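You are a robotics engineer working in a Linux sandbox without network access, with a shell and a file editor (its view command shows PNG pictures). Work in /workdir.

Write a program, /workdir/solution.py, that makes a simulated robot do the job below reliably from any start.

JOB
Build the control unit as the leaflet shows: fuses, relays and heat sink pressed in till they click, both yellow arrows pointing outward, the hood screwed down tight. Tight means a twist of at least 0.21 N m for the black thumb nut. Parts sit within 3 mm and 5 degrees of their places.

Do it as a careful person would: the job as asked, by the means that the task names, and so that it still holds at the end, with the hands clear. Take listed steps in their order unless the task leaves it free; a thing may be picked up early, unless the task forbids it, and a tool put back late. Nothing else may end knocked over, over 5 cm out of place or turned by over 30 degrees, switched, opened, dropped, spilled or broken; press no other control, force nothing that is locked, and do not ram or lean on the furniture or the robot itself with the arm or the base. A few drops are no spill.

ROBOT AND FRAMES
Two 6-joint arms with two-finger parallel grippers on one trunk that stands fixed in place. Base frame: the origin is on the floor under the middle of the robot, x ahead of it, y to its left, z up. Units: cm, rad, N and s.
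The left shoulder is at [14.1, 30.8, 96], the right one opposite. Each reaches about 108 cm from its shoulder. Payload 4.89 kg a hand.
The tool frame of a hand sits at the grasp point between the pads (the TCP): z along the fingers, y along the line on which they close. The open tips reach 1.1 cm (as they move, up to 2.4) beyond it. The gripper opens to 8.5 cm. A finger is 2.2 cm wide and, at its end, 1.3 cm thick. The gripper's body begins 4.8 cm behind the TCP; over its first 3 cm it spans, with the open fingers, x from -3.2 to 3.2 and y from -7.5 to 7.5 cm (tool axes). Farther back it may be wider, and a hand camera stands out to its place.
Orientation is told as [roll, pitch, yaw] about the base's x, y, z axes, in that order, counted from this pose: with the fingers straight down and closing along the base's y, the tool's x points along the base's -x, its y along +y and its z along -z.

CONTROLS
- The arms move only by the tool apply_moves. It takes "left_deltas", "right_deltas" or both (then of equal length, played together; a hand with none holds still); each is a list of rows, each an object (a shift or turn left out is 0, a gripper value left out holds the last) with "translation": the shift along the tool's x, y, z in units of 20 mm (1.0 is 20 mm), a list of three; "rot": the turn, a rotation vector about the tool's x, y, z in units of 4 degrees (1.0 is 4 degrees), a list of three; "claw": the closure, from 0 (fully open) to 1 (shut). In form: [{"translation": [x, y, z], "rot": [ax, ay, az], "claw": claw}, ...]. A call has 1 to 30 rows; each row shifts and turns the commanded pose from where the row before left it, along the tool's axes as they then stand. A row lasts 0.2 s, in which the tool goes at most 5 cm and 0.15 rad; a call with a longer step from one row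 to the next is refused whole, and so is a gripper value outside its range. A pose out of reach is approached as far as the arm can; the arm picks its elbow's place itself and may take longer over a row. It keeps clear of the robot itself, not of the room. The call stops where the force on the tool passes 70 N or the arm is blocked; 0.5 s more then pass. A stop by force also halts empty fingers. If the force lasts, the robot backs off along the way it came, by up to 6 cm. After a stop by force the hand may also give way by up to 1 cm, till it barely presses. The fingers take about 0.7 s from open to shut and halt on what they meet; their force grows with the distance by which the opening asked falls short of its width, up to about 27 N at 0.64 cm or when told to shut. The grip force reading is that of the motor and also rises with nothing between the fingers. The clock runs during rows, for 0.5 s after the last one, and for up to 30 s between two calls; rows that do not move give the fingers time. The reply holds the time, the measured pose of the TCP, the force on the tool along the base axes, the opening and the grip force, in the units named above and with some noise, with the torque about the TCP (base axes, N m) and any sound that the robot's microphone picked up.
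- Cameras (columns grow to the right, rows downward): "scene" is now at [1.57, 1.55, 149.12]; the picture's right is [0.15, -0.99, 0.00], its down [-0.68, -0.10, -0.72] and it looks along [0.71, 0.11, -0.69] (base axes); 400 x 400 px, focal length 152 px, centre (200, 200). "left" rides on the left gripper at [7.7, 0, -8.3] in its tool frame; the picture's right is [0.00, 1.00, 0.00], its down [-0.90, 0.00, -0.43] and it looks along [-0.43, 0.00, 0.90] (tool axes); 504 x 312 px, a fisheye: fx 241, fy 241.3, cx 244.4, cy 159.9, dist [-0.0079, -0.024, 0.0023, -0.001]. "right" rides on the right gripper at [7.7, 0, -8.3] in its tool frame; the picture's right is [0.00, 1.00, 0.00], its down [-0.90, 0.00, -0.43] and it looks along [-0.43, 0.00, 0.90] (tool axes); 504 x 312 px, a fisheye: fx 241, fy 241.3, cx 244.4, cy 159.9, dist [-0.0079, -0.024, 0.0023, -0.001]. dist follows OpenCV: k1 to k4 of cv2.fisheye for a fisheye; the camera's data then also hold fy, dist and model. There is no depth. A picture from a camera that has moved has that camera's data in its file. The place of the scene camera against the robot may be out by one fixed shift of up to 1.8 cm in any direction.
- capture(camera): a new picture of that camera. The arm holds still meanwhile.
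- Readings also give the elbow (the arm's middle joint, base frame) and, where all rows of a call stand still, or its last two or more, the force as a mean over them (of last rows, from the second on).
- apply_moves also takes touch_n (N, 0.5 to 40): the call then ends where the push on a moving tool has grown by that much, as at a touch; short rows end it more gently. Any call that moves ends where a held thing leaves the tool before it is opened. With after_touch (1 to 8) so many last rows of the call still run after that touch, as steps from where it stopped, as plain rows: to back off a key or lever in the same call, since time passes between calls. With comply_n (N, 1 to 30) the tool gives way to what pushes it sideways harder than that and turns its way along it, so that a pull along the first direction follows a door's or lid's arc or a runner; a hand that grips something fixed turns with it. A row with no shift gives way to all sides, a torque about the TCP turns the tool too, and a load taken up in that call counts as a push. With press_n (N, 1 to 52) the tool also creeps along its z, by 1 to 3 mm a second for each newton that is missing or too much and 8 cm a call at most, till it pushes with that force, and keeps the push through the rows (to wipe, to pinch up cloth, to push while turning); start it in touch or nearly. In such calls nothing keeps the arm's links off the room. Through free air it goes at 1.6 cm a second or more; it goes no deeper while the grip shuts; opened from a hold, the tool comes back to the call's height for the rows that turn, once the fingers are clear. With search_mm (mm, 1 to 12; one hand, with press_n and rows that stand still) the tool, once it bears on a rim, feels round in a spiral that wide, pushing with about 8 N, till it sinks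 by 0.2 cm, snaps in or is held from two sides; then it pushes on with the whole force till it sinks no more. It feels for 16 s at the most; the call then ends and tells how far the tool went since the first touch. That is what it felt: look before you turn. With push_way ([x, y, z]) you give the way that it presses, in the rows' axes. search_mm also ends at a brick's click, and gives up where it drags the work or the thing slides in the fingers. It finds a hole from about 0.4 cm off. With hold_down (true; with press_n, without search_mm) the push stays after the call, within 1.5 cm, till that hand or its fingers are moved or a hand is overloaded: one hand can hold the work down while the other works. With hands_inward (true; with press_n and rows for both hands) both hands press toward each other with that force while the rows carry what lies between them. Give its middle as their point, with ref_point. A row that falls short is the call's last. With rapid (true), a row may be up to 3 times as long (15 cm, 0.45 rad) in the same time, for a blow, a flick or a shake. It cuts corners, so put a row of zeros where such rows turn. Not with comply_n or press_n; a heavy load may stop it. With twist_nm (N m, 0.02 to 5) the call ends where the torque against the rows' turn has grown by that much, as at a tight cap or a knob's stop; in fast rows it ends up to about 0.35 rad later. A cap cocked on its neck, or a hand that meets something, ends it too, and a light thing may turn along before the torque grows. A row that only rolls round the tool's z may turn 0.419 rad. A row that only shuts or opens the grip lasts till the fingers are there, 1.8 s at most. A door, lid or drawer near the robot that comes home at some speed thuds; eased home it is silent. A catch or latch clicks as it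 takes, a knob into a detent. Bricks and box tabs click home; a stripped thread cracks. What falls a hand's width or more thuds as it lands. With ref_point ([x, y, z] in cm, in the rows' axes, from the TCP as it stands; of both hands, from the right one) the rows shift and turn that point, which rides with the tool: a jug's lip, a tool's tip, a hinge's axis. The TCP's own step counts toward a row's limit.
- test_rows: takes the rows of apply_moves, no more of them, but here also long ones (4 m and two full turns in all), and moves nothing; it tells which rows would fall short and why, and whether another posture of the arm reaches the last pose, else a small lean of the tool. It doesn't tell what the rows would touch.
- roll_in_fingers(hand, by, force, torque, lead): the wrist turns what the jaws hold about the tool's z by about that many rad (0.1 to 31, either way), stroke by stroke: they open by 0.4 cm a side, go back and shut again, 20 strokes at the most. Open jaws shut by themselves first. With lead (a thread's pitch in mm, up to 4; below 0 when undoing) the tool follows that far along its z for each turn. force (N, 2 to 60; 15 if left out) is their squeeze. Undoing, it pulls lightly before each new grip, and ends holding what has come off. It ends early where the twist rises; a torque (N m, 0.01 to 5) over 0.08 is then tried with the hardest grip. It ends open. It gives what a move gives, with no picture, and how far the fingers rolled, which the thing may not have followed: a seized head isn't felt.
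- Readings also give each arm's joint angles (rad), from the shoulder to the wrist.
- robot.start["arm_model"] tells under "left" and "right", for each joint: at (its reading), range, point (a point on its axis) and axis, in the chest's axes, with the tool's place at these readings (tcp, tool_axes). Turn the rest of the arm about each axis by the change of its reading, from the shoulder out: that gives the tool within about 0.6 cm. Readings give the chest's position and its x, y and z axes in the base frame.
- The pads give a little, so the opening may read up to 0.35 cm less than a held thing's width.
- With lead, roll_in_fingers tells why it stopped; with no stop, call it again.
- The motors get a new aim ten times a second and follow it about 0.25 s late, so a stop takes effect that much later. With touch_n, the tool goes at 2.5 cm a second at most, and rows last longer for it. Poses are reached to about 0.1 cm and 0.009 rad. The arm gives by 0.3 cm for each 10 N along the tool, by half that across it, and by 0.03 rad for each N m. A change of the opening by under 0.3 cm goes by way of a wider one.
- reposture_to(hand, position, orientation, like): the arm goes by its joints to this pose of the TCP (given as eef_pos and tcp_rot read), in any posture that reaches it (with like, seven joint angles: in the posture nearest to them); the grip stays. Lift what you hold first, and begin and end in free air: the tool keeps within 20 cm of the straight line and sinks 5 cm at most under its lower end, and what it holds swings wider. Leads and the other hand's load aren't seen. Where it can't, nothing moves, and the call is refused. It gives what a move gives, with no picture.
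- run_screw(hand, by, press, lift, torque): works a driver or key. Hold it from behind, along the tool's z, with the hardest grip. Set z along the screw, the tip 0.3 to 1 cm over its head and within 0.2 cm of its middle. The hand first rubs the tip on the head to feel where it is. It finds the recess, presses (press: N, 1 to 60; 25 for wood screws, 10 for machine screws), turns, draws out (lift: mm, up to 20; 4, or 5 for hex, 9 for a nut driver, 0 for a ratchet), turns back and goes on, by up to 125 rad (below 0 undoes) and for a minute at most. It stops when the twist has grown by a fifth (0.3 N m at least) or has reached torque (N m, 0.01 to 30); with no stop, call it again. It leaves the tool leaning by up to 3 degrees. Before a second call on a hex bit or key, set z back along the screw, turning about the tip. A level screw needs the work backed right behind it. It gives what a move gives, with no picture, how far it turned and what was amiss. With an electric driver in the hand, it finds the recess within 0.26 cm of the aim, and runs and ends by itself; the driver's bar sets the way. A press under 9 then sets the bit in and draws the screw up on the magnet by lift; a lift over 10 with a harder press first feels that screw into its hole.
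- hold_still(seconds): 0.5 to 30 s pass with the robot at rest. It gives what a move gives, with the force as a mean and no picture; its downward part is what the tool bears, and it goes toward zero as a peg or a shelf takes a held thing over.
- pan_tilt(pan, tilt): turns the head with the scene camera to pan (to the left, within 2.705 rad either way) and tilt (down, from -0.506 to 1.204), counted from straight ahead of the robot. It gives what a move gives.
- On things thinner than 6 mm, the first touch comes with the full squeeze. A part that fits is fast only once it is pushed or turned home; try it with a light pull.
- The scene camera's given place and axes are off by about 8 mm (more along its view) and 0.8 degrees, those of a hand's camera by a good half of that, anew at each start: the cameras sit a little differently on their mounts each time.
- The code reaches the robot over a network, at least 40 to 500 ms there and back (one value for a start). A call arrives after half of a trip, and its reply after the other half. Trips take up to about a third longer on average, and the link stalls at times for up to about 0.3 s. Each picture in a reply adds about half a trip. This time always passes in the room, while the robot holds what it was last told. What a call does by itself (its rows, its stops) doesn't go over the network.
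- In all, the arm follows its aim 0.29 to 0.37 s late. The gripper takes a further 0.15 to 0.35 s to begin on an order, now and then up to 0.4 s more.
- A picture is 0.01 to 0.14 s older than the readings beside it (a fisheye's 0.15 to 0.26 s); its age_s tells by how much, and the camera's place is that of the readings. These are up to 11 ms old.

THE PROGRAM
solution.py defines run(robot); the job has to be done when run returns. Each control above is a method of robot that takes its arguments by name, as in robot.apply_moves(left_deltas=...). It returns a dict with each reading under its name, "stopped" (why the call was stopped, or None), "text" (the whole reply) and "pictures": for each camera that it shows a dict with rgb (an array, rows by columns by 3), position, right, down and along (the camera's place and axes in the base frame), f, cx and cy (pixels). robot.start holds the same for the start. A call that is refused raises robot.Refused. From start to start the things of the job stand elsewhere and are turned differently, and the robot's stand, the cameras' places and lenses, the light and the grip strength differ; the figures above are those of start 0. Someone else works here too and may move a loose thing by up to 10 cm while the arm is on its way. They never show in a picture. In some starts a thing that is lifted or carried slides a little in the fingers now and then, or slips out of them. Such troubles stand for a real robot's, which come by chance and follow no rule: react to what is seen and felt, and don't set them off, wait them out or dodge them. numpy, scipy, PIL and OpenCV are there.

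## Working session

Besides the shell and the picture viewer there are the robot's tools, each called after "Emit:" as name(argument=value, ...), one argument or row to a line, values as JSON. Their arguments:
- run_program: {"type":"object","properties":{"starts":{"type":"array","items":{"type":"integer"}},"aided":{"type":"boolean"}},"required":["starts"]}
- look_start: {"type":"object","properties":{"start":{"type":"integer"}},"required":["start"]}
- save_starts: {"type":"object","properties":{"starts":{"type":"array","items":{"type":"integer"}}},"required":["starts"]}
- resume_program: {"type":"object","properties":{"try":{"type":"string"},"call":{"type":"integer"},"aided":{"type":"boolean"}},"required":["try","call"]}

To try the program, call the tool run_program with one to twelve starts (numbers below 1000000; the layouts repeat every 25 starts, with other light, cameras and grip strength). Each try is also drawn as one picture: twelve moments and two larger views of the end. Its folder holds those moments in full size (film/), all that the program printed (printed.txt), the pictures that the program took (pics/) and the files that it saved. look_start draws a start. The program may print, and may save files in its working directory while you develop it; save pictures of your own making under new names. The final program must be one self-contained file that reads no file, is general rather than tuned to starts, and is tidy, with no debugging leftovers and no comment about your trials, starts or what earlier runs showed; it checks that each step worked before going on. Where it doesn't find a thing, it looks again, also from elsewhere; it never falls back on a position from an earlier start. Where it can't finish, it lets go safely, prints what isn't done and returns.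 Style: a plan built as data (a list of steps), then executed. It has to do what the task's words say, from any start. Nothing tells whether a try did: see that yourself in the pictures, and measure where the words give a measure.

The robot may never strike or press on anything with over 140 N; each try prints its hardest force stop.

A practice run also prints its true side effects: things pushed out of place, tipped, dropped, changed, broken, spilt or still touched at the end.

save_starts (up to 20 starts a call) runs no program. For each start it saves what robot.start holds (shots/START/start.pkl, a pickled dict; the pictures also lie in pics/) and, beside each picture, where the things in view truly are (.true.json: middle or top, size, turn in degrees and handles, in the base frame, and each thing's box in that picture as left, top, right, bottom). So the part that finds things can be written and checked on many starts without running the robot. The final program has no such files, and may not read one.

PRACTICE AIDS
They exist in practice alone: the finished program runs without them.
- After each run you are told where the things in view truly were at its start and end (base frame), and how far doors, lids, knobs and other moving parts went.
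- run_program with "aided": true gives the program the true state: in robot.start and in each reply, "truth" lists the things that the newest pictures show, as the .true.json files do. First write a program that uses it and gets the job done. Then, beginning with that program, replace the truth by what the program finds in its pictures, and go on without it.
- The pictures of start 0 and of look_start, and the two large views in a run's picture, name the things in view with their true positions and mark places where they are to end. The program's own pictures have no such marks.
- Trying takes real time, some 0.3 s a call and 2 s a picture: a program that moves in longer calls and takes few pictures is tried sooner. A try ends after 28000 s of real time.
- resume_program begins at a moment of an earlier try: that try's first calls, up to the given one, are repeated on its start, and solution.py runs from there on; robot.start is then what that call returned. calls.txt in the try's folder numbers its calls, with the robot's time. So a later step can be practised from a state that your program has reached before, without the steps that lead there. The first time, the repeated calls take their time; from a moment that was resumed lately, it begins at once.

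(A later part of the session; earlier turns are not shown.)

```bash
cd /workdir && cat src/j_builder.py
```

```text
# ---------------------------------------------------------------- building

ATTEMPTS = 8
SWINGS = (0, 0.5, -0.5, 1.1, -1.1, 1.8, -1.8, 2.6, -2.6)        # turns that a part may be given when it is put down

# Ways to get hold of a part just to move it: whether the pads' edges may serve, the fingers' slack and the least comfort.
MAKESHIFTS = ((False, 1.2, 0.45), (True, 1.2, 0.45), (True, 0.5, 0.45), (True, 0.5, 0))


class Builder(Scout):
    """Carries out the steps of the plan."""

    def seat_of(self, step):
        return self.scene.all(step.host)[0].pose @ step.seat

    def above_seat(self, arm, step):
        return arm.load_pose[2, 3] - self.seat_of(step)[2, 3]

    # ------------------------------------------------------------ choosing a grasp

    def comfort(self, arm, thing, pose, grasp, slack):
        """How well the hand, open by slack, fits round the thing at this pose; below zero where it does not."""
        T = pose @ grasp.tool
        if min(arm.spare_reach(T), arm.spare_reach(raised(T, 4))) < 0.5:
            return -10
        balls = arm.balls(T, grasp.width + slack)
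        own = (thing.shape.distance(put(inv(pose), balls[:, :3])) - balls[:, 3]).min()
        large = balls[balls[:, 3] > 1]
        gap = min(self.scene.clearance(balls, [thing]), (large[:, 2] - large[:, 3]).min() - self.scene.level - 1, 10 * own + 0.5)
        return gap + 0.1 if gap < -0.1 else min(gap + 0.1, 0.9) + 0.03 * (np.pi - abs(arm.roll(T)))

    def best_turn(self, arm, thing, step, grasp):
        """Of the turns in which the thing fits its seat, the best for the hand: (comfort, turn)."""
        seat = self.seat_of(step)
        return max((self.comfort(arm, thing, seat @ flat(0, 0, 0, angle), grasp, 0.4), angle) for angle in symmetries(thing.period))

    def best_grasp(self, arm, thing, options, slack, least, step=None):
        """The best of these grasps with at least this comfort, or None. Given a step, it must also serve to fit the thing."""
        best, placing = (-np.inf, None), None
        for grasp in options:
            if 2 - drawback(grasp) < best[0]:
                break
            picking = self.comfort(arm, thing, thing.pose, grasp, slack)
            if picking > least and not arm.snagged(thing.pose @ grasp.tool):
                if placing is None or thing.period:
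                    placing = self.best_turn(arm, thing, step, grasp)[0] if step else 1
                if placing > 0 and picking + placing - drawback(grasp) > best[0]:
                    best = picking + placing - drawback(grasp), grasp
        return best[1]

    def onward_grasp(self, arm, thing, step, slack):
        """A grasp with which the arm can fit the thing, or set it up if it is toppled; or None."""
        if thing.lie != UPRIGHT:
            return self.best_grasp(arm, thing, rightings(thing.kind, thing.lie), slack, 0.65)
        options = [grasp for grasp in grasps(thing.kind, UPRIGHT, False) if thing.kind in ("hood", "fuse") or not grasp.lean]
        return self.best_grasp(arm, thing, options, slack, 0.45, step)

    def choose(self, thing, step):
        """The arm, the grasp and the slack with which to pick the thing up, and whether it can then be fitted at once."""
        hands = [arm for arm in self.arms if arm.calibrated]
        if slant(thing.pose) < 0.1:
            for arm in hands if thing.kind == "hood" or thing.lie != UPRIGHT else hands[:1]:
                if grasp := self.onward_grasp(arm, thing, step, 1.2):
                    return arm, grasp, 1.2, thing.lie == UPRIGHT
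        for (cramped, slack, least), arm in itertools.product(MAKESHIFTS, hands):
            if grasp := self.best_grasp(arm, thing, grasps(thing.kind, thing.lie, cramped), slack, least):
                return arm, grasp, slack, False
        self.scene.forget(thing)
        raise Trouble("the %s is out of reach" % thing.kind)

    # ------------------------------------------------------------ picking up and putting down

    def take(self, step):
        """Picks up a part for this step. One that cannot go straight to its seat is first set up within easy reach."""
        near = self.seat_of(step)[:3, 3]
        for _ in range(6):
            thing = self.find(step.kind, near)
            arm, grasp, slack, ready = self.choose(thing, step)
            steady = thing.lie == UPRIGHT and slant(thing.pose) < 0.1
            self.pick(arm, thing, grasp, slack)
            if ready:
                return arm
            if grasp.next_lie:
                brag("RIGHT%.2f" % grasp.lean)  #D
                arm.hold = arm.hold @ grasp.next_frame
                thing = arm.load = Thing(thing.kind, arm.load_pose, grasp.next_lie)
            self.put_down(arm, step)
            near = thing.place
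            if not steady:
                self.scene.forget(thing)
        raise Trouble("the %s cannot be gripped so that it goes in" % step.kind)

    def pick(self, arm, thing, grasp, slack):
        scene = self.scene
        log('grasp', arm.side, grasp.width, slant(grasp.tool), slack, arm.roll(thing.pose @ grasp.tool))  #D
        self.travel(arm, raised(thing.pose @ grasp.tool, headroom(thing)), grasp.width + 1.3 * slack)
        scene.forget(thing)
        tag("close " + thing.kind)  #D
        pose, quality = scene.track(thing, [arm.look()], 0.4, 0.05)
        log("close look", quality, pose_error(thing.pose, pose), versus(thing.kind, pose))  #D
        if quality < 0.75 * SIGNS[thing.kind].match:
            raise Trouble("the %s is not where it was" % thing.kind)
        thing.pose, goal = pose, pose @ grasp.tool
        arm.correct(arm.pose, at_height(goal, arm.pose[2, 3]))
        for _ in range(2):
            touched = arm.move(at_height(arm.pose, goal[2, 3]), step=0.5, touch_n=5)
            if touched or arm.pose[2, 3] < goal[2, 3] + 0.2:
                break
        if touched: brag("touch%.2f" % (arm.pose[2, 3] - goal[2, 3]))  #D
        if arm.pose[2, 3] > goal[2, 3] + 0.25:
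            arm.snags.append(goal)
            raise Trouble("the fingers met something above the %s" % thing.kind)
        if touched:
            arm.go(raised(arm.pose, 0.12))
        arm.grip(0)
        log("gripped", arm.opening, arm.force, pose_error(arm.pose, goal))  #D
        if abs(arm.opening + 0.15 - grasp.width) > 0.35:
            arm.snags.append(goal)
            raise Trouble("the fingers did not close on the %s" % thing.kind)
        along_pads = put(inv(goal), arm.pose[:3, 3]) * (1, 0, 1)
        arm.load, arm.hold, arm.width = thing, inv(grasp.tool @ frame(along_pads)), grasp.width
        arm.go(raised(arm.pose, MARGIN + 0.3), step=1.0)
        tag("held " + thing.kind)  #D
        self.check_hold(arm, arm.look())

    def check_hold(self, arm, view):
        """Notices where the load has slid down in the fingers."""
        thing = arm.load
        if not arm.holding:
            raise Trouble("the %s has slipped out" % thing.kind)
        thing.pose = arm.load_pose
        keep(hold=arm.hold, kind=thing.kind, lens=arm.lens)  #D
        drops = np.arange(-0.6, 1.31, 0.05)
        qualities = np.array([match(thing.shape, raised(thing.pose, -drop), [view]) for drop in drops])
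        drop, gain = drops[qualities.argmax()], qualities.max() - qualities[np.abs(drops) < 0.16].max()
        log("hold", arm.opening, qualities.max(), drop, gain, versus(thing.kind, thing.pose, view.tool))  #D
        if gain > 0.12:
            brag("SLID%.2f" % drop)  #D
            thing.pose = raised(thing.pose, -drop)
            arm.hold = inv(arm.pose) @ thing.pose

    def free_spot(self, arm, step):
        """The nearest pose on the mat where arm can leave its load, if possible so that the fitting hand can take it on."""
        thing, scene, grasp = arm.load, self.scene, Grasp(inv(arm.hold), arm.width)
        (x, y, _), yaw = arm.load_pose[:3, 3], heading(arm.load_pose)
        tips = handling(thing.kind, thing.lie).tips
        shifts = [(0, 0)] + [reach * unit(angle) for reach in range(2, 50, 2) for angle in np.linspace(0, 2 * np.pi, 6 + 2 * reach)[1:]]
        spots = sorted((np.hypot(*shift) + 8 * abs(swing), *shift, swing) for shift in shifts for swing in SWINGS)
        for handy, (_, dx, dy, swing) in itertools.product((True, False), spots):
            pose = flat(x + dx, y + dy, scene.level - thing.shape.bottom, yaw + swing)
            if handy and self.fitter.stretch(frame(put(pose, tips) + (0, 0, 10), DOWN)) > self.fitter.span - 1.5:
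                continue
            balls = np.c_[put(pose, thing.shape.balls[:, :3]), thing.shape.balls[:, 3]]
            if (scene.inside_bench(balls[:, :3]).min() > 4 and scene.clearance(balls) > 2.5 and self.comfort(arm, thing, pose, grasp, 2) > 0.6
                    and (not handy or self.onward_grasp(self.fitter, thing.at(pose), step, 3))):
                return pose
        raise Trouble("there is no room to put the %s down" % thing.kind)

    def put_down(self, arm, step):
        spot = self.free_spot(arm, step)
        log("spot", spot[:3, 3], heading(spot)); brag("down")  #D
        self.travel(arm, raised(spot, MARGIN + 0.3) @ inv(arm.hold))
        arm.move(raised(spot, -1.0) @ inv(arm.hold), step=0.3, touch_n=4)
        log("down", pose_error(arm.load_pose, spot))  #D
        self.release(arm, spot, 1.6)

    def release(self, arm, pose, slack):
        """Opens the fingers by slack and lifts them off the load, which now has this pose."""
        thing, arm.load = arm.load, None
        thing.pose = pose
        self.scene.things.append(thing)
        arm.grip(arm.width + slack)
        arm.go(raised(arm.pose, headroom(thing) + 0.7), step=1.0, rest=0)

    # ------------------------------------------------------------ fitting

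    def follow_unit(self, step, view):
        """Measures where the unit stands now, by the thing that takes this step's part or by the hood over it."""
        scene = self.scene
        host = ([hood for hood in scene.all("hood") if hood.fitted] + scene.all(step.host))[0]
        others = [thing for thing in scene.near(host) if thing.fitted]
        others += [arm.load for arm in self.arms if arm.load and arm.load.kind != "hood"]
        best, wanted = (host.pose, 0.0), 0.2 if step.kind == "hood" else 0.35
        for reach, swing in ((0.3, 0.01), (1.2, 0.12), (10, 0.3)):
            best = max(best, scene.track(host, [view], reach, swing, others), key=lambda result: result[1])
            log("host", reach, best[1], pose_error(host.pose, best[0]), versus(host.kind, best[0]))  #D
            if best[1] > wanted:
                scene.shift_unit(best[0] @ inv(host.pose))
                return
            brag("WIDE")  #D
        raise Trouble("the %s is not where it was" % host.kind)

    def align(self, arm, step, spin):
        """Brings the load straight over its seat, by pictures that show both."""
        for _ in range(4):
            view = arm.look()
            self.check_hold(arm, view)
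            self.follow_unit(step, view)
            goal = at_height(self.seat_of(step), arm.load_pose[2, 3]) @ spin
            log("align", pose_error(arm.load_pose, goal))  #D
            if np.linalg.norm(goal - arm.load_pose) > 2:
                raise Trouble("the unit has been moved")
            if not arm.correct(arm.load_pose, goal):
                break

    def push_home(self, arm, step):
        """Lowers the load and pushes it; tells whether it has entered its seat."""
        finish, guided = FINISHES[step.finish], HANDLING[step.kind].guided
        arm.move(raised(arm.pose, -self.above_seat(arm, step) - 0.4), step=0.2, touch_n=4)
        log("lowered", self.above_seat(arm, step), arm.force, brief(arm.reply))  #D
        brag("t%.2f" % self.above_seat(arm, step))  #D
        for force in finish.pushes:
            height = self.above_seat(arm, step)
            if arm.clicked or height < finish.home or (force > GENTLE and height > guided):
                break
            arm.press(force)
            log("pressed", force, self.above_seat(arm, step), arm.force, brief(arm.reply))  #D
            brag("p%.2f" % self.above_seat(arm, step))  #D
        if step.finish == "click" and not arm.clicked:
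            self.check_hold(arm, arm.look())
        return arm.clicked or self.above_seat(arm, step) < guided

    def shift_endways(self, arm, step, start):
        """Pushes a fuse in again, each time shifted along its axis from the pose start, till it clicks."""
        for along in ENDWAYS:
            arm.ease_off(arm.pose[2, 3] - self.above_seat(arm, step) + 0.45)
            if arm.clicked:
                break
            brag("endways")  #D
            arm.correct(arm.load_pose, at_height(start @ frame((along, 0, 0)), arm.load_pose[2, 3]))
            self.push_home(arm, step)

    def insert(self, arm, step):
        """Brings the load into its seat, feeling about for it if need be; gives the pose that it has there."""
        thing, entry = arm.load, HANDLING[step.kind].entry
        spin = flat(0, 0, 0, self.best_turn(arm, thing, step, Grasp(inv(arm.hold), arm.width))[1])
        tag("seat " + thing.kind)  #D
        goal = self.seat_of(step) @ spin @ inv(arm.hold)
        lift = next((lift for lift in entry + 0.7 + np.arange(12) if self.gap(arm, raised(goal, lift)) > 0.2), entry + 0.7)
        self.travel(arm, raised(goal, lift))
        self.align(arm, step, spin)
        if lift > entry + 1:
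            arm.go(raised(arm.pose, entry + 0.7 - self.above_seat(arm, step)), step=0.5, touch_n=6, rest=3)
            self.align(arm, step, spin)
        height, arm.sounds = arm.pose[2, 3], ""
        for offset in np.array(PROBES) * FINISHES[step.finish].probe:
            arm.ease_off(height)
            if offset.any() and not arm.clicked:
                brag("probe")  #D
                self.align(arm, step, spin)
                arm.go(arm.pose @ frame((*offset, 0)), step=0.5, rest=3)
            if arm.clicked or self.push_home(arm, step):
                if step.kind == "fuse":
                    self.shift_endways(arm, step, self.seat_of(step) @ spin)
                return self.seat_of(step) @ spin
        raise Trouble("the %s does not go in" % thing.kind)

    def thumb(self, arm, thing):
        """Presses on a part in its socket with the shut fingers, till it clicks."""
        above = frame(put(thing.pose, (0, 0, thing.shape.extent[2] + fingertip(0) + 1.3)), hand_axes(yaw_and_lean(arm.pose)[0]))
        arm.go(above, step=1.0)
        arm.grip(0)
        arm.move(raised(above, -1.7), step=0.2, touch_n=4)
        for force in THUMB_PUSHES:
            if not arm.clicked:
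                arm.press(force)
                log("thumb", force, arm.pose[2, 3] - above[2, 3] + 1.3, arm.force, brief(arm.reply)); brag("TH%.2f" % (arm.pose[2, 3] - above[2, 3] + 1.3))  #D
        arm.go(raised(above, 1.5), step=1.0)
        if not arm.clicked:
            raise Hopeless("the %s does not click" % thing.kind)

    def screw_down(self, arm, step):
        """Turns the nut down its stud till the twist shows that it is tight. One that jams is taken off again."""
        lowest = self.seat_of(step)[2, 3] + HANDLING[step.kind].tips[2] + fingertip(arm.width)
        rolled, whole = 0.0, 2 * np.pi * THREAD / PITCH
        while rolled < 1.8 * whole:
            angle, stop = arm.screw(10.4)
            rolled += angle
            log("rolled", rolled, arm.force, stop, brief(arm.reply))  #D
            if stop:
                break
            arm.go(at_height(arm.pose, lowest + THREAD * max(1 - rolled / whole, 0)))
        brag("r%.1f" % rolled)  #D
        tight = "twist" in (stop or "")
        if tight and rolled > 0.8 * whole:
            return
        while tight and rolled > -2 * np.pi:
            arm.screw(-10.4)
            rolled -= 10.4
        arm.grip(0)
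        raise Trouble("the nut does not run down its stud")

    def fit(self, arm, step):
        """Fits the load. A click or the twist shows that it is home; where there is neither, a picture has to."""
        thing, pose = arm.load, self.insert(arm, step)
        if step.finish == "screw":
            self.screw_down(arm, step)
        thing.fitted = True
        self.release(arm, pose, 0.4)
        if step.finish == "click" and not arm.clicked:
            self.thumb(arm, thing)
        if step.finish == "set":
            self.inspect(arm, step, thing)

    def inspect(self, arm, step, thing):
        """Checks that the part sits in its seat, the right way round, now that the hand has left it."""
        self.travel(arm, arm.drawn_in(raised(arm.pose, 5)))
        arm.grip(FULL_OPENING)
        tag("done " + thing.kind)  #D
        for swing in (None, 1.2, -1.2):
            view = arm.look() if swing is None else self.look_at(thing.place, viewing_distance(thing.kind), swing, [arm])
            if view is None:
                continue
            self.follow_unit(step, view)
            others = self.scene.near(thing)
            keep(pose=thing.pose, kind=thing.kind, lens=arm.lens)  #D
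            pose = refine(thing.shape, thing.pose, [view], (0.05, 0.05, 0.4, 0.05, 0.05, 0.02), others)
            log("done", match(thing.shape, pose, [view], others), pose_error(thing.pose, pose), versus(thing.kind, thing.pose), arm.sounds)  #D
            if thing.kind in ARROWED and arrow_way(view, thing) < 0:
                break
            if match(thing.shape, pose, [view], others) > 0.6 * SIGNS[thing.kind].match and abs(pose[2, 3] - thing.place[2]) < 0.45:
                return
            brag("RELOOK")  #D
        self.scene.forget(thing)
        raise Trouble("the %s does not sit right" % thing.kind)

    # ------------------------------------------------------------ whole steps

    def free_hand(self, step):
        """After trouble: puts down what the busy hand still holds, and lifts it clear."""
        arm = self.busy
        if arm is None:
            return
        arm.play([{}, {}])
        if arm.holding:
            thing = arm.load
            if arm.move(raised(arm.pose, HANDLING[step.kind].entry + 1), step=0.5, touch_n=10):
                self.release(arm, arm.load_pose, 0.4)
            else:
                self.put_down(arm, step)
            self.scene.forget(thing)
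            return
        if arm.load:
            after_slip(self, arm, arm.load)  #D
            self.scene.last_seen[arm.load.kind], arm.load = arm.load_pose[:3, 3], None
        arm.grip(arm.opening + 1)
        arm.move(arm.drawn_in(raised(arm.pose, 6)), step=1.0, touch_n=10)

    def carry_out(self, step):
        """Does one step; after trouble it begins again, with a fresh look at the part."""
        for attempt in range(1, ATTEMPTS + 1):
            try:
                if attempt > 1:
                    self.free_hand(step)
                self.fit(self.take(step), step)
                return
            except (Trouble, self.robot.Refused) as trouble:
                log("TROUBLE", trouble); brag("TROUBLE(%s)" % str(trouble)[:40].replace("the ", ""))  #D
                if attempt == ATTEMPTS or isinstance(trouble, Hopeless):
                    raise

    def withdraw(self, step):
        """Leaves the bench with empty hands."""
        for _ in range(3):
            try:
                if step:
                    self.free_hand(step)
                if self.busy:
                    self.park(self.busy)
            except (Trouble, self.robot.Refused) as trouble:
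                print("While withdrawing: %s." % trouble)


def run(robot):
    builder, todo = Builder(robot), list(PLAN)
    try:
        builder.survey()
        while todo:
            if checkpoint(builder, len(PLAN) - len(todo)): todo.pop(0); continue  #D
            builder.carry_out(todo[0])
            todo.pop(0)
    except Exception as trouble:
        if not isinstance(trouble, (Trouble, robot.Refused)): log(_tb.format_exc()); brag('CRASH ' + _tb.format_exc()[-300:])  #D
        print("Stopped: %s." % trouble)
    builder.withdraw(todo[0] if todo else None)
    print("Not fitted: %s." % ", ".join(step.kind for step in todo) if todo else "The control unit is built.")
```

```bash
cd /workdir && cat src/e_arm.py src/g_plan.py src/h_pilot.py
```

```text
# ---------------------------------------------------------------- the arms

class Trouble(Exception):
    """Something did not go as planned."""


class Hopeless(Trouble):
    """A trouble that another attempt would not mend."""


GRAIN = np.array([0.1] * 3 + [np.radians(0.5)] * 3)        # the arm follows its aim in steps of this size


class Arm:
    """One arm: its reach, its moves and its camera."""

    def __init__(self, robot, side):
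        self.robot, self.side = robot, side
        model = robot.start["arm_model"][side]
        joints = np.array(model["point"]) + robot.start["chest position"]
        axes = np.array(model["axis"])
        tcp = np.array(model["tcp"]) + robot.start["chest position"]
        self.shoulder = joints[0]
        self.span = sum(np.linalg.norm(np.cross(joints[b] - joints[a], axes[1])) for a, b in ((1, 3), (3, 4)))
        self.sidestep = (joints[5] - joints[0]) @ axes[1]
        self.wrist_link = abs((joints[6] - joints[5]) @ axes[5])
        self.hand_length = abs((tcp - joints[5]) @ axes[6])
        self.lens = np.eye(4)             # the camera's true place against its given one
        self.calibrated = False
        self.bias = np.zeros(6)           # from the readings to the pose that the pictures give
        self.sounds = ""
        self.snags = []                   # tool poses in which a grasp has failed
        self.load = None                  # the thing in the fingers,
        self.hold, self.width = None, 0   # its pose in the tool frame and its width between the pads
        self.note(robot.start)

    def note(self, reply):
        self.reply = reply
        axes = Rotation.from_euler("xyz", reply[self.side + "_tcp_rot"]).as_matrix() @ DOWN
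        self.read_pose = frame(reply[self.side + "_eef_pos"], axes)
        self.pose = frame(self.read_pose[:3, 3] + self.bias[:3], turn(self.bias[3:]) @ axes)
        self.opening = reply[self.side + "_gripper_width"]
        self.force = np.array(reply[self.side + "_wrist_force"])
        return self.listen(reply)

    def listen(self, reply):
        self.sounds += " " + str(reply.get("heard") or "")
        return reply

    @property
    def load_pose(self):
        return self.pose @ self.hold

    @property
    def holding(self):
        return self.load is not None and abs(self.opening - self.width) < 0.5

    @property
    def clicked(self):
        return "snap" in self.sounds

    def posture(self, T):
        """The bearing of the arm's plane and the two wrist joints' places for the tool pose T."""
        outer = T[:3, 3] - self.hand_length * T[:3, 2]
        way = outer - self.shoulder
        bearing = np.arctan2(way[1], way[0]) - np.arcsin(np.clip(self.sidestep / np.hypot(way[0], way[1]), -1, 1))
        across = np.r_[unit(bearing + np.pi / 2), 0]
        link = np.cross(T[:3, 2], across)
        return bearing, outer, outer - self.wrist_link * link / np.linalg.norm(link)

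    def roll(self, T):
        _, outer, inner = self.posture(T)
        link = (outer - inner) / self.wrist_link
        return np.arctan2(link @ T[:3, 1], -link @ T[:3, 0])

    def stretch(self, T):
        return np.sqrt(max(np.sum((self.posture(T)[2] - self.shoulder) ** 2) - self.sidestep ** 2, 0))

    def spare_reach(self, T):
        """By how many cm the arm could stretch farther than to T; negative where T is out of reach."""
        stretch = self.stretch(T)
        return min(self.span - stretch, stretch - 22, (2.96 - abs(self.roll(T))) * 5)

    def drawn_in(self, T, least=0.0):
        """T, moved toward the shoulder by at least this much and till it is within reach."""
        inward = np.r_[-unit(self.posture(T)[0]), 0]
        for pull in least + np.arange(60):
            if self.stretch(frame(inward * pull) @ T) < self.span - 0.7:
                break
        return frame(inward * pull) @ T

    def balls(self, T, opening, loaded=False):
        """Balls that stand for the hand, the wrist and what is held, with the tool at T."""
        bearing, outer, inner = self.posture(T)
        housing = inner - np.r_[unit(bearing + np.pi / 2), 0] * self.sidestep
        wrist = [start + (end - start) * f for start, end in ((outer, inner), (inner, housing)) for f in np.linspace(0, 1.25, 6)]
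        parts = [(T, hand_balls(round(opening * 10)))] + ([(T @ self.hold, self.load.shape.balls)] if loaded else [])
        return np.vstack([np.c_[put(pose, balls[:, :3]), balls[:, 3]] for pose, balls in parts] + [np.c_[wrist, [5.2] * len(wrist)]])

    def snagged(self, T):
        return any(np.linalg.norm(error[:3]) < 1.5 and np.linalg.norm(error[3:]) < 0.3 for error in (pose_error(T, U) for U in self.snags))

    def outward(self, place):
        """The bearing along which the arm reaches out to this place."""
        return self.posture(frame(place, DOWN))[0]

    def between(self, start, goal, step, angle=0.13):
        """Poses along the straight way to goal; the wrist rolls the way round that its range allows."""
        (yaw0, lean0), (yaw1, lean1) = yaw_and_lean(start), yaw_and_lean(goal)
        expected = self.posture(goal)[0] - self.roll(goal) - self.posture(start)[0] + self.roll(start)
        swing = expected + wrap(yaw1 - yaw0 - expected)
        shift = goal[:3, 3] - start[:3, 3]
        count = max(1, int(np.ceil(max(np.linalg.norm(shift) / step, np.hypot(swing, np.linalg.norm(lean1 - lean0)) / angle))))
        return [frame(start[:3, 3] + shift * f, hand_axes(yaw0 + swing * f, lean0 + (lean1 - lean0) * f))
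                for f in np.arange(1, count + 1) / count]

    def play(self, rows, **options):
        """Runs rows; tells why they were cut short, or None."""
        for first in range(0, len(rows), 30):
            reply = self.note(self.robot.apply_moves(**{self.side + "_deltas": rows[first:first + 30]}, **options))
            stop = reply["stopped"] or next((key for key in reply if "reach" in key), None)
            if stop and "left the tool" in stop and self.load:
                raise Trouble("the %s has slipped out" % self.load.kind)
            if stop:
                return stop
        return None

    def move(self, *goals, step=4.0, rest=2, **options):
        rows, last = [], self.pose
        for goal in goals:
            for T in self.between(last, goal, step):
                change = inv(last) @ T
                rows.append({"translation": (change[:3, 3] / 2).tolist(),
                             "rot": (Rotation.from_matrix(change[:3, :3]).as_rotvec(degrees=True) / 4).tolist()})
                last = T
        return self.play(rows + [{} for _ in range(rest)], **options)

    def go(self, *goals, **options):
        """A move that should meet nothing."""
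        stop = self.move(*goals, **options)
        if stop:
            raise Trouble(stop)

    def correct(self, pose, goal):
        """Takes pose, which rides with the tool, to goal in whole steps; tells whether it was off."""
        error = pose_error(pose, goal) / GRAIN
        change = np.trunc(error + 0.35 * np.sign(error)) * GRAIN
        if change.any():
            self.go(frame(pose[:3, 3] + change[:3], turn(change[3:]) @ pose[:3, :3]) @ inv(pose) @ self.pose, step=0.5, rest=3)
        return change.any()

    def grip(self, opening):
        self.play([{"claw": float(np.clip(1 - opening / FULL_OPENING, 0, 1))}, {}, {}])

    def press(self, force):
        """Pushes straight down with this force for a moment."""
        self.play([{} for _ in range(12)], press_n=force, push_way=(-self.pose[2, :3]).tolist())

    def ease_off(self, height):
        """Rises to this height after a push; at first the arm only springs back."""
        for _ in range(3):
            if self.pose[2, 3] < height - 0.12 and not self.clicked:
                self.go(at_height(self.pose, height), step=0.5, rest=3)

    def screw(self, angle):
        """Turns the load along a thread; tells how far the fingers rolled, and why they stopped short, or None."""
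        reply = self.note(self.robot.roll_in_fingers(hand=self.side, by=angle, force=15, torque=TWIST, lead=np.copysign(10 * PITCH, angle)))
        return reply.get("fingers rolled", 0.0), reply["stopped"]

    def look(self):
        view = View(self, self.listen(self.robot.capture(camera=self.side))["pictures"][self.side])
        self.bias += 0.3 * (pose_error(self.read_pose, view.tool) - self.bias)
        self.pose = view.tool
        return view


# ---------------------------------------------------------------- the plan

# A kind of part, the thing that takes it, its pose there, and how it is made fast.
Step = collections.namedtuple("Step", "kind host seat finish")

PLAN = [
    *[Step("spacer", "chassis", flat(*place, PLATE_TOP), "set") for place in STUDS],
    Step("board", "chassis", flat(0, 0, PLATE_TOP + SPACER_HEIGHT), "set"),
    *[Step("fuse", "board", flat(*place, 1.11), "click") for place in FUSE_CLIPS],
    Step("sink", "board", flat(*SINK_SOCKET, BOARD_TOP), "click"),
    *[Step("relay", "board", flat(*place, BOARD_TOP), "click") for place in RELAY_SOCKETS],
    Step("inlet", "chassis", flat(*INLET_POCKET, PLATE_TOP), "set"),
    Step("fan", "chassis", flat(*FAN_POCKET, PLATE_TOP, np.pi), "set"),
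    Step("hood", "chassis", flat(0, 0, PLATE_TOP), "set"),
    *[Step("nut", "hood", flat(*place, HOOD_TOP), "screw") for place in PILLARS],
]
STOCK = collections.Counter(["chassis", "rest"] + [step.kind for step in PLAN])

# The forces tried in turn to bring a part to its seat, how near it must come unless it clicks,
# and the size of the sideways steps that are tried if it sticks at the entry.
Finish = collections.namedtuple("Finish", "pushes home probe")

FINISHES = {
    "set": Finish((7, 9), 0.3, 0.15),
    "click": Finish((9, 14, 19), -np.inf, 0.15),
    "screw": Finish((6, 8), THREAD + 0.2, 0.22),
}
PROBES = [(0, 0), (1, 0), (-1, 0), (0, 0.8), (0, -0.8), (1.3, 0.8), (-1.3, -0.8), (1.3, -0.8), (-1.3, 0.8), (2.2, 0), (-2.2, 0)]
GENTLE = 14                  # N; a part that is not yet guided is pushed no harder
ENDWAYS = (0.25, -0.25, 0.45, -0.45)        # shifts along a fuse whose cap may have come down on an end stop
THUMB_PUSHES = (20, 30)

# Where the fingertips go in the part's frame, its widths along y and x (None: not to be gripped so),
# how far above its seat it is clear of what guides it in, and from which height down it is surely guided.
Handling = collections.namedtuple("Handling", "tips widths entry guided")

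HANDLING = {
    "spacer": Handling((0, 0, 0.2), (1.18, None), 2.17, 0.9),
    "board": Handling((-0.6, 0, 0.9), (2.8, None), 0.97, 0.4),
    "fuse": Handling((0, 0, -0.35), (1.0, None), 0.6, 0.25),
    "sink": Handling((0, 0, 1.0), (2.2, 3.0), 0.46, 0.25),
    "relay": Handling((0, 0, 1.1), (2.1, 2.8), 0.57, 0.3),
    "inlet": Handling((0, 0, 1.5), (5.0, 2.0), 0.93, 0.45),
    "fan": Handling((0, 0, 3.0), (5.0, 1.5), 1.09, 0.55),
    "hood": Handling((0, 0, 6.9), (1.14, None), 1.65, 0.6),
    "nut": Handling((0, 0, 0.55), (2.76, None), 1.41, THREAD + 0.33),
}

# The tool's pose in the part's frame, the width between the pads and how far the fingers lean along the pads.
# A grasp that serves to set a toppled part up also has that part's next lie, and the frame that goes with it.
Grasp = collections.namedtuple("Grasp", "tool width lean next_lie next_frame", defaults=(0, None, None))

LEANS = (0, 0.2, -0.2, 0.35, -0.35, 0.5, -0.5, 0.65, -0.65, 0.78, -0.78)


def handling(kind, lie):
    if lie == UPRIGHT:
        return HANDLING[kind]
    length, width, height = shape_of(kind, lie).extent
    return Handling((0, 0, max(0.15, height - 2.2)), (2 * width, None if lie.tip % QUARTER else 2 * length), None, None)


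def headroom(thing):
    """How far the hand must rise from its grasp for the fingertips to pass over the thing."""
    return thing.shape.extent[2] - handling(thing.kind, thing.lie).tips[2] + 0.8


def symmetries(period):
    return np.arange(0, 2 * np.pi - 0.01, period or np.pi / 12)


def drawback(grasp):
    if grasp.next_lie:
        return abs(abs(grasp.lean) - 1)
    return 3 * slant(grasp.tool) - abs(grasp.lean) + 0.1 * grasp.width


def tool_at(tips, yaw, lean, width):
    """The tool's pose with leaning fingers, the pads' lowest corners staying at the height of tips."""
    corner = np.copysign(1.1, lean)
    return frame(tips, hand_axes(yaw)) @ nudge((corner - 1.3 * lean, 0, 0, 0, -lean, 0)) @ frame((-corner, 0, -fingertip(width)))


@functools.lru_cache(None)
def grasps(kind, lie, cramped):
    """The ways to grip a part, the plainest first. In cramped places the pads may also hold it by their edges."""
    tips, widths = handling(kind, lie)[:2]
    turns = (0, np.pi) if period_of(kind, lie) else symmetries(0)
    rolls = {"fuse": (0, 0.2, -0.2), "hood": (0, 0.2, -0.2, 0.4, -0.4, 0.6, -0.6)}.get(kind, (0,))
    leans = LEANS[3:7] if kind == "fuse" and not cramped else LEANS
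    shifts = [(aside, 0, -up) for up in (0, 0.2) for aside in (0, 0.8, -0.8)] if cramped else [(0, 0, 0)]
    bar = frame((0, 0, HANDLE_HEIGHT if kind == "hood" else 0))
    found = [Grasp(bar @ nudge((0, 0, 0, roll, 0, 0)) @ inv(bar) @ tool_at(put(frame(tips, hand_axes(yaw)), shift), yaw, lean, width), width, lean)
             for side, width in zip((0, QUARTER), widths) if width
             for shift, yaw, roll, lean in itertools.product(shifts, np.add(turns, side), rolls, leans)]
    return sorted(found, key=drawback)


@functools.lru_cache(None)
def rightings(kind, lie):
    """The grasps, from the side of a toppled part's top, that allow to tip it back by up to a quarter turn."""
    tips, (width, _) = handling(kind, lie)[:2]
    next_lie = Lie(lie.spin, lie.tip - QUARTER) if lie.tip > QUARTER else UPRIGHT
    found = []
    for angle, (yaw, share) in itertools.product(symmetries(period_of(kind, lie)), ((0, -0.67), (0, -0.58), (np.pi, 0.5))):
        lean, spin = share * (lie.tip - next_lie.tip), flat(0, 0, 0, angle)
        found.append(Grasp(spin @ tool_at(tips, yaw, lean, width), width, lean, next_lie, spin @ tipped(kind, lie) @ inv(tipped(kind, next_lie))))
    return sorted(found, key=drawback)


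# ---------------------------------------------------------------- getting about

HIGH = 112.0        # the TCP's height for moves before the bench is known
MARGIN = 1.8        # kept from all things while travelling


def viewpoint(target, distance, yaw, lean=(0, 0)):
    """The tool pose whose camera looks at target from this far."""
    camera = frame(rotation=hand_axes(yaw, lean)) @ CAMERA_MOUNT
    return frame(target - camera[:3, 2] * distance - camera[:3, 3], hand_axes(yaw, lean))


class Pilot:
    """Takes one hand at a time over the bench, clear of all that is known to be there."""

    def __init__(self, robot):
        self.robot = robot
        self.arms = [Arm(robot, side) for side in ("left", "right")]
        self.scene = None
        self.busy = None          # the arm that is over the bench

    def gap(self, arm, T):
        balls = arm.balls(T, arm.opening, arm.load is not None)
        return min(self.scene.clearance(balls), (balls[:, 2] - balls[:, 3]).min() - self.scene.level)

    def usable(self, arm, T):
        return arm.spare_reach(T) > 0.7 and self.gap(arm, T) > MARGIN

    def passable(self, arm, start, goal, margin):
        spare = min(0.1, arm.spare_reach(start) - 0.1)
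        return all(arm.spare_reach(T) > spare and self.gap(arm, T) > margin for T in arm.between(start, goal, 1.5, 0.15))

    def clear_height(self, arm, T):
        """The least height, from that of T up, at which the hand is clear of everything."""
        heights = np.arange(T[2, 3], HIGH + 10, 0.75)
        return next((z for z in heights if self.gap(arm, arm.drawn_in(at_height(T, z))) > MARGIN), HIGH + 10)

    def route(self, arm, goal, step):
        """A clear way to goal, or None. A load is kept low."""
        start = arm.pose
        first, last = (min(1.0, self.gap(arm, T) - 0.15) for T in (start, goal))
        ends = [at_height(T, min(start[2, 3], goal[2, 3])) if arm.load else T for T in (start, goal)]
        if self.passable(arm, start, goal, MARGIN) and (not arm.load or abs(start[2, 3] - goal[2, 3]) < 2):
            return [goal]
        for pull in (0, 8, 18, 30):
            corners = [ends[0]] + [arm.drawn_in(T, pull) for T in ends if pull] + [ends[1]]
            line = [ends[0]] + [T for leg in zip(corners, corners[1:]) for T in arm.between(*leg, step)]
            heights = [self.clear_height(arm, T) for T in line]
            heights[0], heights[-1] = max(heights[0], start[2, 3]), max(heights[-1], goal[2, 3])
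            way = [arm.drawn_in(at_height(T, z)) for T, z in zip(line, maximum_filter1d(heights, 3))] + [goal]
            if all(self.passable(arm, *leg) for leg in zip([start] + way, way, [first] + [0.7] * (len(line) - 1) + [last])):
                return way
        return None

    def travel(self, arm, goal, opening=None):
        if self.busy not in (None, arm):
            self.park(self.busy)
        self.busy = arm
        if opening:
            arm.grip(opening)
        step = 1.6 if arm.load else 3.0
        way = self.route(arm, goal, step)
        if way is None:
            raise Trouble("there is no clear way for the %s hand" % arm.side)
        induce(self, arm, way, step)  #D
        arm.go(*way, step=1.2 * step, rest=3)

    def park(self, arm):
        """Takes the hand aside, as far as the wall allows."""
        places = np.array([(40, 56, 108), (42, 36, 108)]) * (1, np.sign(arm.shoulder[1]), 1)
        self.busy = arm
        self.travel(arm, frame(places[int(self.scene.before_wall(places[0]) < 20)], hand_axes(0)))
        self.busy = None

    def view_from(self, arm, poses):
        """A picture from the first of these tool poses that the hand can take, or None."""
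        for T in itertools.islice((T for T in map(arm.drawn_in, poses) if self.usable(arm, T)), 2):
            try:
                self.travel(arm, T)
                if arm.opening < FULL_OPENING - 0.5:
                    arm.grip(FULL_OPENING)
                return arm.look()
            except Trouble as trouble:  #D
                log("view", trouble); brag("NOVIEW(%s)" % str(trouble)[:30])  #D
            except Trouble:  #F
                continue  #F
        return None

    def look_at(self, target, distance, swing=0.0, arms=None):
        """A picture of this place from about this far, or None where no hand gets there."""
        def poses(arm):
            return [viewpoint(target, distance + more, arm.outward(target) + swing + aside)
                    for more in (0, 3, 6, 10) for aside in (0, 0.7, -0.7, 1.4, -1.4)]

        def shortfall(arm):
            return max(arm.stretch(poses(arm)[0]) - arm.span, 0)

        hands = [arm for arm in arms or self.arms if arm.calibrated and shortfall(arm) < 14]
        views = (self.view_from(arm, poses(arm)) for arm in sorted(hands, key=lambda arm: shortfall(arm) - 4 * (arm is self.busy)))
        return next(filter(None, views), None)
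```

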